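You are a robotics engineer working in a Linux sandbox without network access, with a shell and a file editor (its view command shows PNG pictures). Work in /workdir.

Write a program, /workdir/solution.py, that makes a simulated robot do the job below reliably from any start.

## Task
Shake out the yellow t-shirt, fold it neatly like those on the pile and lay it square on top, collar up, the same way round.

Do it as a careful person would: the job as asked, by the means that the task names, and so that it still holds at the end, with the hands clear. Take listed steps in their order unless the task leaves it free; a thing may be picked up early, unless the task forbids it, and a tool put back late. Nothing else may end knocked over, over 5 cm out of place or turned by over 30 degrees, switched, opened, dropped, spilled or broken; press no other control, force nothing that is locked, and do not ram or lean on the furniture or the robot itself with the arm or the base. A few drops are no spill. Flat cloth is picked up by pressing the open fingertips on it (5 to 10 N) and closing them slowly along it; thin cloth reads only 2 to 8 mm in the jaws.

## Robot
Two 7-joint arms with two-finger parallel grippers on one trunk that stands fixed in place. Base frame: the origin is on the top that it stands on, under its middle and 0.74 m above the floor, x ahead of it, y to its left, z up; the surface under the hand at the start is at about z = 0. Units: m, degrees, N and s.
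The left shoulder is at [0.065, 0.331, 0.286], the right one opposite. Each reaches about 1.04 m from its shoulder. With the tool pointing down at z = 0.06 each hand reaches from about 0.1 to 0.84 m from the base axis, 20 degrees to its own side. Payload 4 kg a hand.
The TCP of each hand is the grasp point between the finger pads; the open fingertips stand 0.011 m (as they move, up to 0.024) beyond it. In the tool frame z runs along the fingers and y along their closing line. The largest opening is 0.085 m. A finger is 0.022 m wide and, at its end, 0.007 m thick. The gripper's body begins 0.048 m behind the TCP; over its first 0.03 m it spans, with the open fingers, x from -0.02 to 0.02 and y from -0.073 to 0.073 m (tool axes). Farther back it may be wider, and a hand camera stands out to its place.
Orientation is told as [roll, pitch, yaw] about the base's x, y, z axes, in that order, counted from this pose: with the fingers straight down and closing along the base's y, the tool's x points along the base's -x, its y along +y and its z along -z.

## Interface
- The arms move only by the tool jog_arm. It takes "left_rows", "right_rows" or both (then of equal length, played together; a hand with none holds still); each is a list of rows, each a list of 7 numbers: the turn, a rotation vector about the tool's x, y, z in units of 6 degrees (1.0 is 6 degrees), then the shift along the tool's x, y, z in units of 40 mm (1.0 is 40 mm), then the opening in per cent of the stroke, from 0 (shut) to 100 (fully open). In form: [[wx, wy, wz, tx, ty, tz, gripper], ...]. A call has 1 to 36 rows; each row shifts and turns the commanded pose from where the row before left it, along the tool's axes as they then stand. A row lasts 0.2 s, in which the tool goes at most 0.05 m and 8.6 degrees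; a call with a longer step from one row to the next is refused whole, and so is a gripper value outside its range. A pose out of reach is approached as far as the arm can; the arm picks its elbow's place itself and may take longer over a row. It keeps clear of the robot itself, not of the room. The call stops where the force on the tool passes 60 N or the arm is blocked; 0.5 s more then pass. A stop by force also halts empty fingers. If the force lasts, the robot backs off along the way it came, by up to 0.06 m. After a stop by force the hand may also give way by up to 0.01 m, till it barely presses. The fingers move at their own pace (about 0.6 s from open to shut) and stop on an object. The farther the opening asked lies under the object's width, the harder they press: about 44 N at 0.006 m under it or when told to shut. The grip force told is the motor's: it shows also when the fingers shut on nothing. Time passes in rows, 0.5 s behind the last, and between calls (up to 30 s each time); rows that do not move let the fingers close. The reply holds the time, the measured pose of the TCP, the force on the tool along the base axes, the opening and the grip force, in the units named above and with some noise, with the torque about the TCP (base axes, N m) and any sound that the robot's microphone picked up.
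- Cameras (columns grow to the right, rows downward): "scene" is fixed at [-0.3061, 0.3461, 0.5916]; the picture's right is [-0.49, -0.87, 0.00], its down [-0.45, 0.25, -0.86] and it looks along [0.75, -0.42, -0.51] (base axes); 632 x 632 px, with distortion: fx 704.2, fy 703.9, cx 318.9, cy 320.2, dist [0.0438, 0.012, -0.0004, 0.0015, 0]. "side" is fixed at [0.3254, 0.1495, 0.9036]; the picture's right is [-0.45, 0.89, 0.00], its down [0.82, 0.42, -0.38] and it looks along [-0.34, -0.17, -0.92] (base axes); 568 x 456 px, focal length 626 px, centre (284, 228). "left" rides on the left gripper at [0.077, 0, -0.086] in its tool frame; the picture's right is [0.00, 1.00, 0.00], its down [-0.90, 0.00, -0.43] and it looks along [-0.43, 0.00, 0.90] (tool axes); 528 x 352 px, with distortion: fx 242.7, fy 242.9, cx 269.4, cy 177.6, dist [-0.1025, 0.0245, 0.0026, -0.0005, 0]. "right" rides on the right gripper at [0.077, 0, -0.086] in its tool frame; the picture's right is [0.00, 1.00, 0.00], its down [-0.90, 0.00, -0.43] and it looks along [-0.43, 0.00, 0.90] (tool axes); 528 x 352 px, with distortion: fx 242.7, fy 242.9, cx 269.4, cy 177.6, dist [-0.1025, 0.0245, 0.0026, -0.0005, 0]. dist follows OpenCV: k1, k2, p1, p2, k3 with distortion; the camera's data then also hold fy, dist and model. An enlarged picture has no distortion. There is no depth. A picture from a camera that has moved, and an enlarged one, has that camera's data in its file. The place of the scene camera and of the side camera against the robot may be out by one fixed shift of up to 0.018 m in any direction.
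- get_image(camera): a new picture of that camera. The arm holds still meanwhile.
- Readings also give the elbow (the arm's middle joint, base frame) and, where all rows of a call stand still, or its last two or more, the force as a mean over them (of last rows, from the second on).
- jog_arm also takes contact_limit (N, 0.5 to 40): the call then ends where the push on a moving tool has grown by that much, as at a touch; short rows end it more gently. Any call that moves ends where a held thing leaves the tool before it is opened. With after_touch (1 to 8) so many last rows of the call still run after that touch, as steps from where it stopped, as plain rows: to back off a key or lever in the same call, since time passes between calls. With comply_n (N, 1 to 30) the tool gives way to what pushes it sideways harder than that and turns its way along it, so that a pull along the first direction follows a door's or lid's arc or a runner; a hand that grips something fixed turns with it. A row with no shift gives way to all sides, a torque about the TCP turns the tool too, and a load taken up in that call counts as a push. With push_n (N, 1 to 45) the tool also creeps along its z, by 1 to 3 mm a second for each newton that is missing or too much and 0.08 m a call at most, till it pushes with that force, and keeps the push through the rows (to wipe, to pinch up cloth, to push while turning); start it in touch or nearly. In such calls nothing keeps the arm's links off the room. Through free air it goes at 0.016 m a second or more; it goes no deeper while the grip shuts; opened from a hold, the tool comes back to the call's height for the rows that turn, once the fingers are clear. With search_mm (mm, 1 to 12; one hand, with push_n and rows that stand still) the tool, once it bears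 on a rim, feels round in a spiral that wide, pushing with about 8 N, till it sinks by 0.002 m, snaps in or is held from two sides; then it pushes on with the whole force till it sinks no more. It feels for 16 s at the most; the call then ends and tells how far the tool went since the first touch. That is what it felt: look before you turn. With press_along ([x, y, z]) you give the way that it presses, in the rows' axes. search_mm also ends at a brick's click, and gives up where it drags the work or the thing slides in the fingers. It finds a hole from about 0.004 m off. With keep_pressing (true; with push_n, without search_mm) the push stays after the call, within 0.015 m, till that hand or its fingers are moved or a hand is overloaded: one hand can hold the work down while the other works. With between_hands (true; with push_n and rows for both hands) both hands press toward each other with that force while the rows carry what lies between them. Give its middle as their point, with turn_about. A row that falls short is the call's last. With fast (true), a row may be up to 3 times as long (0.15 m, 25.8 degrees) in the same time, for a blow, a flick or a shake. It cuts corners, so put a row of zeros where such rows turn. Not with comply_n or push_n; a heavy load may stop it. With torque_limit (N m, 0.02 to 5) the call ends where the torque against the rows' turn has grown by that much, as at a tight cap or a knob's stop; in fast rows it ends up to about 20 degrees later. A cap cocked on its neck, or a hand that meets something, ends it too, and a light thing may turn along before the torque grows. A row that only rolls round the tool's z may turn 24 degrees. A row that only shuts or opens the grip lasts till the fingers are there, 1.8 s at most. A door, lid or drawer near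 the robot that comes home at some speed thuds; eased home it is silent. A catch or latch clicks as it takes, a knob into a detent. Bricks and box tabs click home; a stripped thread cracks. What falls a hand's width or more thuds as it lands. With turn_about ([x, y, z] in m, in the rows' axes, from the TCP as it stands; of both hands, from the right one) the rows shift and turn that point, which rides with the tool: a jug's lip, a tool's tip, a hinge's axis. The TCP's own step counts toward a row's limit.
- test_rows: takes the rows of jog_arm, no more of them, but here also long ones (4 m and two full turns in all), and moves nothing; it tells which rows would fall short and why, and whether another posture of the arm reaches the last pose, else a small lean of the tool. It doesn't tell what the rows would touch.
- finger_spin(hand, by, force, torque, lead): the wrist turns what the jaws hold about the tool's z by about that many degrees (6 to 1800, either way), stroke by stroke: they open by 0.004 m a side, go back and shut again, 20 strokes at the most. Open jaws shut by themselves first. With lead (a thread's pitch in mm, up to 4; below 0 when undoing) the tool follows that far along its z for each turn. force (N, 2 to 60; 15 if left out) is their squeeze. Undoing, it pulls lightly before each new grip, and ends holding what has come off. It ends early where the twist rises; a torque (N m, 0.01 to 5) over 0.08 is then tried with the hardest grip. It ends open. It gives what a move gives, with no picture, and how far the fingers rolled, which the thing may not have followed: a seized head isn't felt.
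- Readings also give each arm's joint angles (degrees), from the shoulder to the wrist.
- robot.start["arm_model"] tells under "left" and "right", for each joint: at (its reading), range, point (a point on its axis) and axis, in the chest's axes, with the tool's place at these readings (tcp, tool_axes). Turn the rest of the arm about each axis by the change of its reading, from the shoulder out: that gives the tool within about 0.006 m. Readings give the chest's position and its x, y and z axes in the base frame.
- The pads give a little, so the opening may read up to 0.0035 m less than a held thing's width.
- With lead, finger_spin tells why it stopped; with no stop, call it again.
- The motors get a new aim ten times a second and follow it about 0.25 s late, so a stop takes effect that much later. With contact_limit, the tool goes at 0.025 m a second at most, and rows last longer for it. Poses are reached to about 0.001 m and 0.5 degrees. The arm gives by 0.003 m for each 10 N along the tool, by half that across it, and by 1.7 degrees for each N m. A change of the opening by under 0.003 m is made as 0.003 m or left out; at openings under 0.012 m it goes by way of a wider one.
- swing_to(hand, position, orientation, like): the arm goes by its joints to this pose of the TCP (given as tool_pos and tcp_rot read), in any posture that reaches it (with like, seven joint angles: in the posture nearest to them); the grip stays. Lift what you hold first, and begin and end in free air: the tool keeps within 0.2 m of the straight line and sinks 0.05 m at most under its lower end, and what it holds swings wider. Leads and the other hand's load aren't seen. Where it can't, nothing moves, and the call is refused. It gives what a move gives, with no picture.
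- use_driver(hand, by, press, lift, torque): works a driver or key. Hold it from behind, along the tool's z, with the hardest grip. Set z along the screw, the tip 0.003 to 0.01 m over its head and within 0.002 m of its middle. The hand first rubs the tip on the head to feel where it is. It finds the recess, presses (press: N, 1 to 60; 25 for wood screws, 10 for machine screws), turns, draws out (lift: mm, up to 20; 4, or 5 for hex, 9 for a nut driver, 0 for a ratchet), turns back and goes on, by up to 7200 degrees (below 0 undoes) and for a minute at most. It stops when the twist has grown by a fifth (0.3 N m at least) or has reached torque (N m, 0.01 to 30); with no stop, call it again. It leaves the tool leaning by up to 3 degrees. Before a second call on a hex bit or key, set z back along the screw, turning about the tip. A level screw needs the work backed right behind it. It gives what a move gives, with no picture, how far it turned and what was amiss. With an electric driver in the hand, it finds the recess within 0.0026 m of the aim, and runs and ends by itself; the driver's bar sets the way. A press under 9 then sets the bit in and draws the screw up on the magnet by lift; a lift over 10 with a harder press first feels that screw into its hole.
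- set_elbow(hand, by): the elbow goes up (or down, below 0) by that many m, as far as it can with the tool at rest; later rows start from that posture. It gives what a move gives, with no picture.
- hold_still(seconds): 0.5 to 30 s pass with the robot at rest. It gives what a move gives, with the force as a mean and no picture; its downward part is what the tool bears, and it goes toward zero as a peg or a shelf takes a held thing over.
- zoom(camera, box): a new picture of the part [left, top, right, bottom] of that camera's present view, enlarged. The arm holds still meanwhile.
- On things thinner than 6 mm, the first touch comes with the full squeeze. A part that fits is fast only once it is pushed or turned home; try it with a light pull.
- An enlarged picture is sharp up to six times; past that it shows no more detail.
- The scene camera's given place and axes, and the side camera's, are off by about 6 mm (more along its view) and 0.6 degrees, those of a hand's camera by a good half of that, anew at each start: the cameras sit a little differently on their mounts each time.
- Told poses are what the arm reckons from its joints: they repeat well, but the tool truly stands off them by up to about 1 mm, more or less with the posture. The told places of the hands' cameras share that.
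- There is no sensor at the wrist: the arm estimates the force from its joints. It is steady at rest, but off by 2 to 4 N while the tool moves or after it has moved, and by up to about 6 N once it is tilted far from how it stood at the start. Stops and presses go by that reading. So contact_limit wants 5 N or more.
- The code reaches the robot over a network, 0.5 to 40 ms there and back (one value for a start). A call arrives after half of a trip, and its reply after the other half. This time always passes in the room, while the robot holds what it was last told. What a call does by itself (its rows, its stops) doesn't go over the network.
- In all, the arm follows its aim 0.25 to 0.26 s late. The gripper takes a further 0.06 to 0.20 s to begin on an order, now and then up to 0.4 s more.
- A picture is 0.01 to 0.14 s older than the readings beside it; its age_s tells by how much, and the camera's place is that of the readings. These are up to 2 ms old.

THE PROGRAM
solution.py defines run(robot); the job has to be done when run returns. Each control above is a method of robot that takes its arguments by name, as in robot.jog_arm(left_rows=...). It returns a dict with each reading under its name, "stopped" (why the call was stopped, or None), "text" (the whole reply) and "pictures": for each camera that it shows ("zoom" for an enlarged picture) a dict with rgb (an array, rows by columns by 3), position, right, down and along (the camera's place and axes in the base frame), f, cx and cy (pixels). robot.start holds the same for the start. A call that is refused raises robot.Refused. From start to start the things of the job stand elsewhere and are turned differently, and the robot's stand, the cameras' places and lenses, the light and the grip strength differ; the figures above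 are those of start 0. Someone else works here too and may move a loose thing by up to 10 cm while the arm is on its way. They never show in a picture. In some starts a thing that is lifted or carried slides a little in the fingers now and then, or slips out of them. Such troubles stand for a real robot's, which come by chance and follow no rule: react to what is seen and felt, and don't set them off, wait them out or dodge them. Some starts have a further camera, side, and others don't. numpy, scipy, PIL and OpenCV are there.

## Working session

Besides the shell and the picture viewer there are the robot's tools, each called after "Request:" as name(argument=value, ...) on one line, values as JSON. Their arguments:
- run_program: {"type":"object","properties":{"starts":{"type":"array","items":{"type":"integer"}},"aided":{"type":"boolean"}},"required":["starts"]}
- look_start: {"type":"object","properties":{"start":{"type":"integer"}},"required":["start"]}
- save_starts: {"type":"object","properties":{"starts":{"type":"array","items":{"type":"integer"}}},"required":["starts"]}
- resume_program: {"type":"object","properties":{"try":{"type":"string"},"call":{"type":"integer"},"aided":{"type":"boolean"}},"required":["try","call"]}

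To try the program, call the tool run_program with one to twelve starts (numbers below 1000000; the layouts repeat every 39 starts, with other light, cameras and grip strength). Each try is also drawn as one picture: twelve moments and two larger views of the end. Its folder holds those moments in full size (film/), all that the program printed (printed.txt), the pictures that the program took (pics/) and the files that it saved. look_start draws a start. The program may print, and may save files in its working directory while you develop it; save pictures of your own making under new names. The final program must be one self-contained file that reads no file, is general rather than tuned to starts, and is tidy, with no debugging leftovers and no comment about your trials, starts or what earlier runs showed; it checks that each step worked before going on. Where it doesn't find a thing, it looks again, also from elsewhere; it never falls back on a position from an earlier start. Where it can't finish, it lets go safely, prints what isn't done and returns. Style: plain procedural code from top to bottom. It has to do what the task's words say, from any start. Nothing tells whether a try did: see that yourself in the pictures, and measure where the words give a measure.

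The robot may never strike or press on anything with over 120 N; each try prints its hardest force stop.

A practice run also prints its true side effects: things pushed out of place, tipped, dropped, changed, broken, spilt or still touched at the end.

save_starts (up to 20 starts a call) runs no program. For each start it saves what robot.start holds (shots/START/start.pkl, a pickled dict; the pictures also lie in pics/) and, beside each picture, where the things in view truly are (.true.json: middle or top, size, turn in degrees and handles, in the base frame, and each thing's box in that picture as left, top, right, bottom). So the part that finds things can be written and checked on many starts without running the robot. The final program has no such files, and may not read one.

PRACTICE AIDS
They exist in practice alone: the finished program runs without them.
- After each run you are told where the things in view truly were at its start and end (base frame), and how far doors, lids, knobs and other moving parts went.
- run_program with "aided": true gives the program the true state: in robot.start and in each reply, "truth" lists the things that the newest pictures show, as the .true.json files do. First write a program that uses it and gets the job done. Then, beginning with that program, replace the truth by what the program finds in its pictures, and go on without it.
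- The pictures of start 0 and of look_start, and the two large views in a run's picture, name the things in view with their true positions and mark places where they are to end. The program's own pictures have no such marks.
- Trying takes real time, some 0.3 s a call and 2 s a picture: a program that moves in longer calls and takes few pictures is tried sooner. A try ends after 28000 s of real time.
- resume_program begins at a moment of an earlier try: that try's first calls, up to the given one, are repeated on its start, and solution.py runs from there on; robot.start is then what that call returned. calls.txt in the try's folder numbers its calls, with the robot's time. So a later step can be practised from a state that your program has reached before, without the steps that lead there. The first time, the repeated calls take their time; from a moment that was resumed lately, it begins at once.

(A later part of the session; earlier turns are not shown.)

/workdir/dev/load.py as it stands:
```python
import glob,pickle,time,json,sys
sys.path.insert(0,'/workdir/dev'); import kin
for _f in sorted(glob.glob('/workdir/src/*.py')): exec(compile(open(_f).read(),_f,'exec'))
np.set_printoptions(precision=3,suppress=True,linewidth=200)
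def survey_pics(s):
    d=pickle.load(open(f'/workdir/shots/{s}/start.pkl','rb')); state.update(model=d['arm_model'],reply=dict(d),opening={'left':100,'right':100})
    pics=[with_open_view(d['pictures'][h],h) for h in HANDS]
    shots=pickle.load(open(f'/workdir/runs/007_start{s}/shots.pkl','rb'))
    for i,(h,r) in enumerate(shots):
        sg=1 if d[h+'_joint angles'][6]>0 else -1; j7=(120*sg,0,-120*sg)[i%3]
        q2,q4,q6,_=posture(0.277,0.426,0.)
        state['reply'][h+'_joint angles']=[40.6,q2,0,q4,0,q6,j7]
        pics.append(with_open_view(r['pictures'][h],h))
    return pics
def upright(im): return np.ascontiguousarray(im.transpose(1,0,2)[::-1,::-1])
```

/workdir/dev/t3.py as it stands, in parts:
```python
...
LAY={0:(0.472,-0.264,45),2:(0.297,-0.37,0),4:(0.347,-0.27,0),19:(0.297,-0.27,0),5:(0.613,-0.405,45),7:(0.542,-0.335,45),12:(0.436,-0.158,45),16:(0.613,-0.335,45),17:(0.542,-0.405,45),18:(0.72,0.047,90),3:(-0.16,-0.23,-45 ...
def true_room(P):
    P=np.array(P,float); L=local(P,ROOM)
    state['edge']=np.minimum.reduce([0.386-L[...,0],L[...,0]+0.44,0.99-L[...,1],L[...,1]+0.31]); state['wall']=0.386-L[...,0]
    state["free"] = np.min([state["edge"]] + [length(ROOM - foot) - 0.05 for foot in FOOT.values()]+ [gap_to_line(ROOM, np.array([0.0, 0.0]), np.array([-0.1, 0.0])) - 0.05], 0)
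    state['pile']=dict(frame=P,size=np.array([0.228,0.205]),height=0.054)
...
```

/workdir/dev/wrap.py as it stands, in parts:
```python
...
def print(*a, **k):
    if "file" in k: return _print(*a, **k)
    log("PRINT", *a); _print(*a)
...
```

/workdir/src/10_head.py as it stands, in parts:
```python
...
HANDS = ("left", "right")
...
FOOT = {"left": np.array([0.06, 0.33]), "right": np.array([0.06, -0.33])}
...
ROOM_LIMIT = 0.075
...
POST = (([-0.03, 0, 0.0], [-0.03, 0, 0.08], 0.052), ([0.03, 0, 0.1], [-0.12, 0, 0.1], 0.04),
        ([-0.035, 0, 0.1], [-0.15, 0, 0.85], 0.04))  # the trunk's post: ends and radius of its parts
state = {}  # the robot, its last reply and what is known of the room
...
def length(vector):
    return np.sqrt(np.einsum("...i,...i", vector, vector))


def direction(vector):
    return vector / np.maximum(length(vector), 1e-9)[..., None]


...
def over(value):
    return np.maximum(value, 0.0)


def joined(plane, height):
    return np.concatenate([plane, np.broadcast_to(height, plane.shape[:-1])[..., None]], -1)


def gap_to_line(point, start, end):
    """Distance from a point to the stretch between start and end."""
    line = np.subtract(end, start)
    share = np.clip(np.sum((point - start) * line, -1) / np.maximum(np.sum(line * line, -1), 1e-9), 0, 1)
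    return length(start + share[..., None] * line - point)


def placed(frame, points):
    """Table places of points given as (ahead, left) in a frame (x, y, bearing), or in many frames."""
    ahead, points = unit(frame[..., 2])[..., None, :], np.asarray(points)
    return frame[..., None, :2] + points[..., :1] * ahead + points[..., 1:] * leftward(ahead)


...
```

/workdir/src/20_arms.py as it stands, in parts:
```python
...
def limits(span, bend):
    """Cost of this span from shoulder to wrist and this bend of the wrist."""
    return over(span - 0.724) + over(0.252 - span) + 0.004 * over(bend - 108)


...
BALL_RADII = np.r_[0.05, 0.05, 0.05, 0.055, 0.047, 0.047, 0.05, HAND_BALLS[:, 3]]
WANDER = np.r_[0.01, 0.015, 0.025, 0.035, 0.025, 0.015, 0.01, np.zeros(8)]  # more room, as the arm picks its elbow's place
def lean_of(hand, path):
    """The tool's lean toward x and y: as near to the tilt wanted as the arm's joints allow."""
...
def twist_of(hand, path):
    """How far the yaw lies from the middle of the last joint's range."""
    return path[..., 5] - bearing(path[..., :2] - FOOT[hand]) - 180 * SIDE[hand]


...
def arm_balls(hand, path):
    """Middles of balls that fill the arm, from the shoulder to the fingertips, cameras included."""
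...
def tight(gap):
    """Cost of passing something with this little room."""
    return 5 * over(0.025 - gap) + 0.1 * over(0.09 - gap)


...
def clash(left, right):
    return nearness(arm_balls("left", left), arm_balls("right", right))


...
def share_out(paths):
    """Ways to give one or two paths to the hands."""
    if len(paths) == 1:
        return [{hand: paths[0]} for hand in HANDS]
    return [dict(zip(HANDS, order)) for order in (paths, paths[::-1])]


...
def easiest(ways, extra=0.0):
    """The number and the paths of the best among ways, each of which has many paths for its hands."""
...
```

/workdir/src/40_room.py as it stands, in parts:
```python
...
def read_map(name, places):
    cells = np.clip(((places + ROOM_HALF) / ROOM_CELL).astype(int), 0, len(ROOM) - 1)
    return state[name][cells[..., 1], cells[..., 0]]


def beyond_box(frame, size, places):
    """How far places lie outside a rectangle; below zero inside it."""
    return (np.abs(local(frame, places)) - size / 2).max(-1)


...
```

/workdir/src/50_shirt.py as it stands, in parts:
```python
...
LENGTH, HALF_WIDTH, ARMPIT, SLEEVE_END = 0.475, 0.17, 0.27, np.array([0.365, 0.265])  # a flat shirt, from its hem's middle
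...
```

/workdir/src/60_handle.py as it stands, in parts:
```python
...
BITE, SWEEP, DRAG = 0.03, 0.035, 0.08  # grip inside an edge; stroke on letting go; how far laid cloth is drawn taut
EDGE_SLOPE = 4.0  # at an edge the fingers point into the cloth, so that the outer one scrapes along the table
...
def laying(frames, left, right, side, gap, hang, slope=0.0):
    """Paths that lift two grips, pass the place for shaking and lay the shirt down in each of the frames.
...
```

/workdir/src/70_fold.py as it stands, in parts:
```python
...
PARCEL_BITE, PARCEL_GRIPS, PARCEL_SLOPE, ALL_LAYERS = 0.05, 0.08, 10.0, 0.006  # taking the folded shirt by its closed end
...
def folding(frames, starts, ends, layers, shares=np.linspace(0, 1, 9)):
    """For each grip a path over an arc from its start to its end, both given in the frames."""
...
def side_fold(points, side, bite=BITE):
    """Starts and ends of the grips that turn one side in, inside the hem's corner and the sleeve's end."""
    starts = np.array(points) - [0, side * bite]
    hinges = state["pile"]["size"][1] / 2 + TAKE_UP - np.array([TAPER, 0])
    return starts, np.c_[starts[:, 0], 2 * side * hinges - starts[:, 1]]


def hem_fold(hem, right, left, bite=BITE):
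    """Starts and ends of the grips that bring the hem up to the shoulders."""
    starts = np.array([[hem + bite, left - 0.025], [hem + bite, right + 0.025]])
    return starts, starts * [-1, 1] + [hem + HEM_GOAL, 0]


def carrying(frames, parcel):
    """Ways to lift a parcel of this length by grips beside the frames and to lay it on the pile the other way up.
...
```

View /workdir/v/a.png

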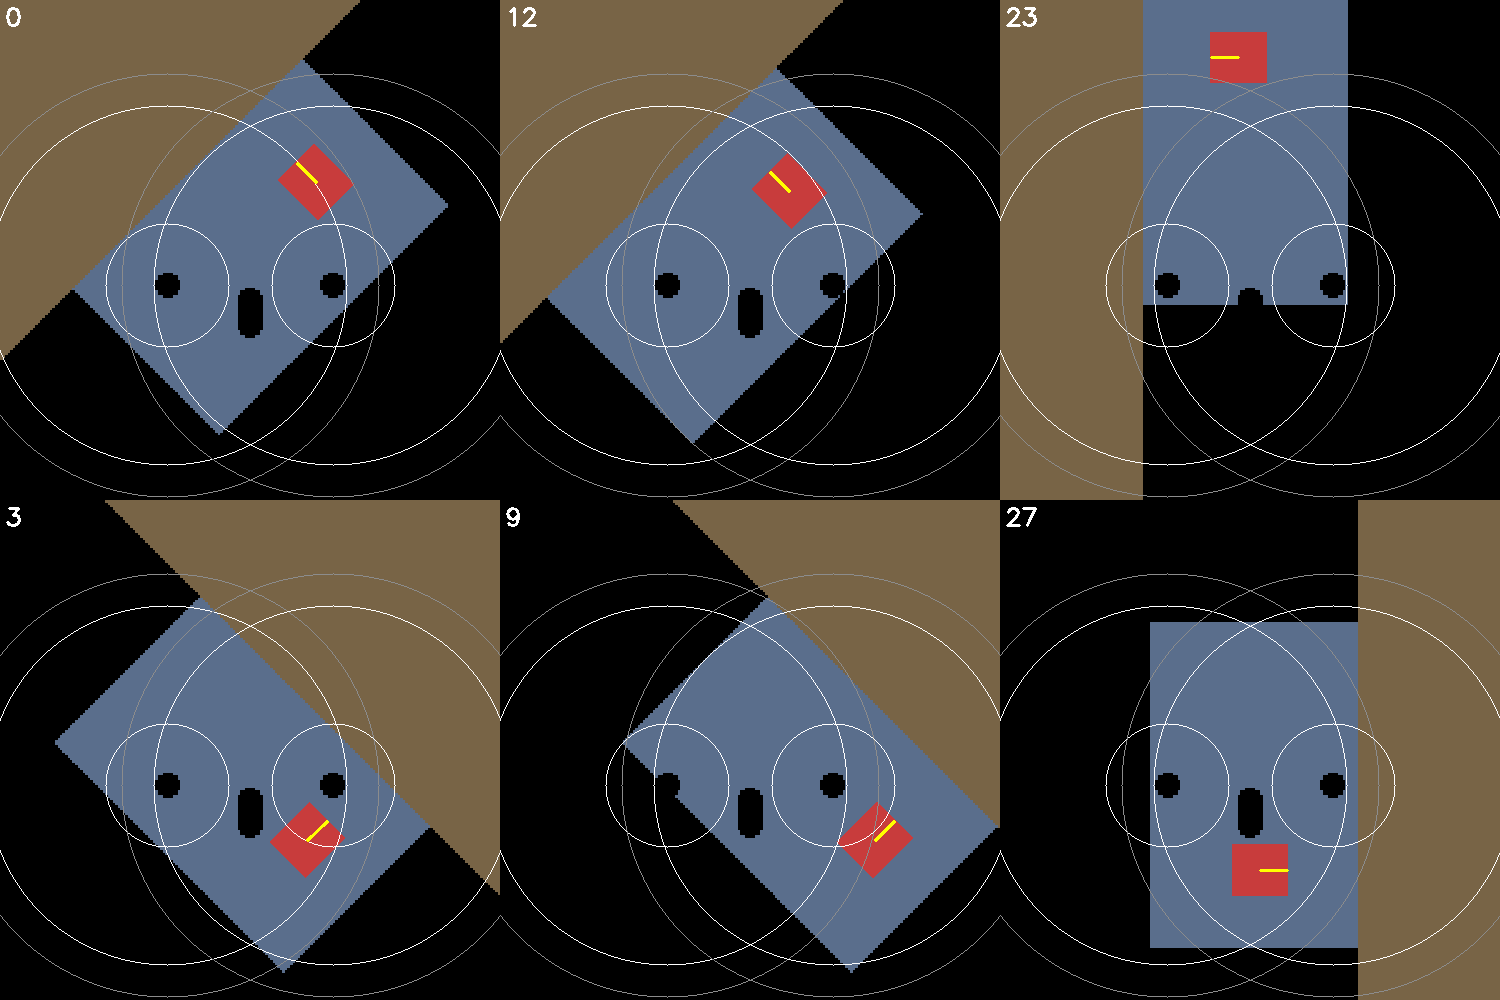

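View /workdir/v/b.png

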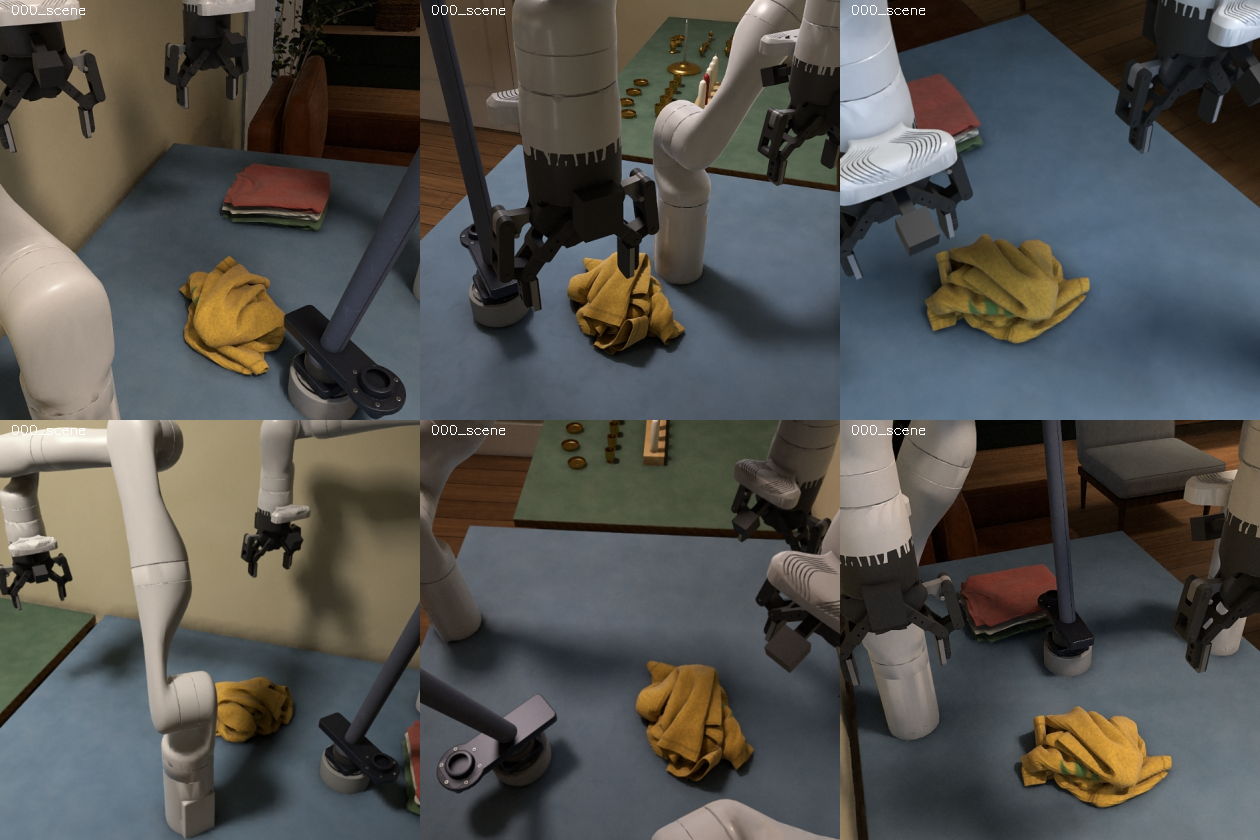

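```bash
cd /workdir; cat > dev/why.py <<'E'
def why(paths):
    out=[]
    for hand,path in paths.items():
        balls,twist=arm_balls(hand,path),np.abs(twist_of(hand,path)); sh,el,wr,tip=(balls[...,n,:] for n in (0,3,6,-1))
        bend=np.degrees(np.arccos(np.clip(np.sum(direction(wr-el)*direction(tip-wr),-1),-1,1)))
        room=np.concatenate([read_map("wall",balls[...,2:7,:2]),read_map("edge",balls[...,7:,:2])],-1)-(BALL_RADII+WANDER)[2:]
        feet=tuple((joined(FOOT[a],0.0),joined(FOOT[a],0.33),0.05 if a==hand else 0.07) for a in HANDS)
        gaps=np.array([gap_to_line(balls[...,4:,:],s,e)-r-BALL_RADII[4:] for s,e,r in POST+feet]).min(-1)
        pile=state['pile']
        parts={'lim':8*limits(length(wr-sh),bend),'twist':0.004*over(twist-150),'wall':tight(room.min(-1)),'post':tight(gaps[:3].min(0)),'feet':tight(gaps[3:].min(0)),'lean':0.0005*length(lean_of(hand,path))*(path[...,2]<0.01),
               'pile':5*over(0.055-beyond_box(pile["frame"],pile["size"],path[...,:2]))*(path[...,2]<pile["height"])}
        out+=['%s.%s[%d]=%.2f'%(hand[0],k,v.argmax(),v.max()) for k,v in parts.items() if v.max()>0.015]
        out+=['%s@%s'%(hand[0],path[0,:2].round(2))]
    if len(paths)==2:
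        c=clash(paths['left'],paths['right'])
        if c.max()>0.015: out.append('clash[%d]=%.2f'%(c.argmax(),c.max()))
    return ' '.join(out)
E
cat > dev/t8.py <<'E'
exec(open('/workdir/dev/t3.py').read().split("if __name__")[0]); exec(open('/workdir/dev/why.py').read())
state['holds']=[]; ROOM_LIMIT=9
for s,f in ((0,[0.109,0.234,-63.47]),(0,[0.294,-0.097,119.7]),(0,[0.14,0.234,-61.5]),(12,[0.097,0.299,-62.453]),(12,[0.126,-0.211,70.752])):
    true_room(LAY[s]); state['pile']['size']=np.array([0.232,0.208]); f=np.array(f); print(s,f)
    grips=[(placed(f,[[BITE,sd]])[0],f[2]) for sd in (0.15,-0.15)]
    print('  lay',why(easiest([laying(f[None],*grips[::o],o,0.3,LENGTH-BITE,EDGE_SLOPE) for o in (1,-1)])[1]))
    for (a,b),lay in [(side_fold([[0.022, sd * HALF_WIDTH], [0.35,0.21*sd]], sd),0.014) for sd in (1,-1)]+[(hem_fold(0,-0.1,0.1),0.022)]:
        print('  fold',why(easiest(share_out(folding(f[None],a,b,lay)))[1]))
        print('     single',[why(easiest(share_out([p]))[1]) for p in folding(f[None],a,b,lay)])
    g=np.r_[placed(f,[[0.215+PARCEL_BITE,0]])[0],f[2]]
    print('  carry',why(easiest(sum(map(share_out,carrying(g[None],0.24)),[]))[1]))
E
python3 dev/t8.py; python3 dev/views.py v/a.png 4 400 runs/021_start4 runs/022_start4
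```

```text
0 [  0.109   0.234 -63.47 ]
  lay l@[0.26 0.27] r.post[8]=0.19 r@[-0.01  0.14]
  fold l@[0.24 0.28] r@[0.43 0.  ]
     single ['l@[0.24 0.28]', 'l@[0.43 0.  ]']
  fold l.twist[8]=0.02 l.post[0]=0.08 l@[-0.01  0.15] r@[ 0.1  -0.16]
     single ['r@[-0.01  0.15]', 'l@[ 0.1  -0.16]']
  fold l@[0.19 0.24] r@[0.06 0.17]
     single ['r@[0.19 0.24]', 'r@[0.06 0.17]']
  carry l@[ 0.16 -0.04] r@[0.3  0.03]
0 [  0.294  -0.097 119.7  ]
  lay l@[0.41 0.  ] r.post[4]=0.02 r@[ 0.15 -0.15] clash[5]=0.52
  fold l.twist[8]=0.04 l@[-0.04  0.12] r@[ 0.16 -0.15]
     single ['l@[ 0.16 -0.15]', 'l.twist[8]=0.04 l@[-0.04  0.12]']
  fold l@[0.28 0.3 ] r@[ 0.4  -0.01]
     single ['l@[ 0.4  -0.01]', 'l@[0.28 0.3 ]']
  fold l@[ 0.34 -0.03] r@[ 0.21 -0.11]
     single ['l@[ 0.21 -0.11]', 'l@[ 0.34 -0.03]']
  carry l@[0.23 0.17] r.post[0]=0.14 r@[0.09 0.09]
0 [  0.14    0.234 -61.5  ]
  lay l@[0.29 0.28] r.post[8]=0.10 r@[0.02 0.14]
  fold l@[0.27 0.28] r@[0.47 0.01]
     single ['l@[0.27 0.28]', 'l@[0.47 0.01]']
  fold l.twist[8]=0.06 l@[0.03 0.15] r@[ 0.15 -0.16]
     single ['r@[0.03 0.15]', 'l@[ 0.15 -0.16]']
  fold l@[0.22 0.24] r@[0.09 0.17]
     single ['r@[0.22 0.24]', 'r@[0.09 0.17]']
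  carry l@[ 0.2  -0.04] r@[0.34 0.04]
12 [  0.097   0.299 -62.453]
  lay l@[-0.02  0.2 ] r@[0.24 0.34]
  fold l@[0.23 0.34] r@[0.42 0.07]
     single ['l@[0.23 0.34]', 'l@[0.42 0.07]']
  fold l.post[0]=0.13 l.feet[8]=0.05 l@[-0.02  0.21] r@[ 0.1  -0.09]
     single ['l.post[0]=0.06 l.feet[8]=0.03 l.lean[0]=0.02 l@[-0.02  0.21]', 'l@[ 0.1  -0.09]']
  fold l.lean[0]=0.03 l@[0.04 0.24] r@[0.18 0.31]
     single ['r@[0.18 0.31]', 'l.lean[0]=0.03 l@[0.04 0.24]']
  carry l.post[0]=0.02 l@[0.15 0.03] r@[0.29 0.1 ]
12 [ 0.126 -0.211 70.752]
  lay l.pile[9]=0.03 l@[ 0.28 -0.23] r.post[8]=0.23 r@[-0.01 -0.13]
  fold l.twist[0]=0.03 l@[0.07 0.18] r.twist[8]=0.06 r.post[0]=0.05 r@[ 0.   -0.14]
     single ['l@[ 0.   -0.14]', 'r@[0.07 0.18]']
  fold l@[0.41 0.06] r@[ 0.27 -0.24]
     single ['r@[ 0.27 -0.24]', 'r@[0.41 0.06]']
  fold l@[ 0.07 -0.16] r@[ 0.21 -0.21]
     single ['l@[ 0.07 -0.16]', 'l@[ 0.21 -0.21]']
  carry l.twist[2]=0.06 l@[0.29 0.01] r.post[0]=0.12 r@[0.14 0.07]
```

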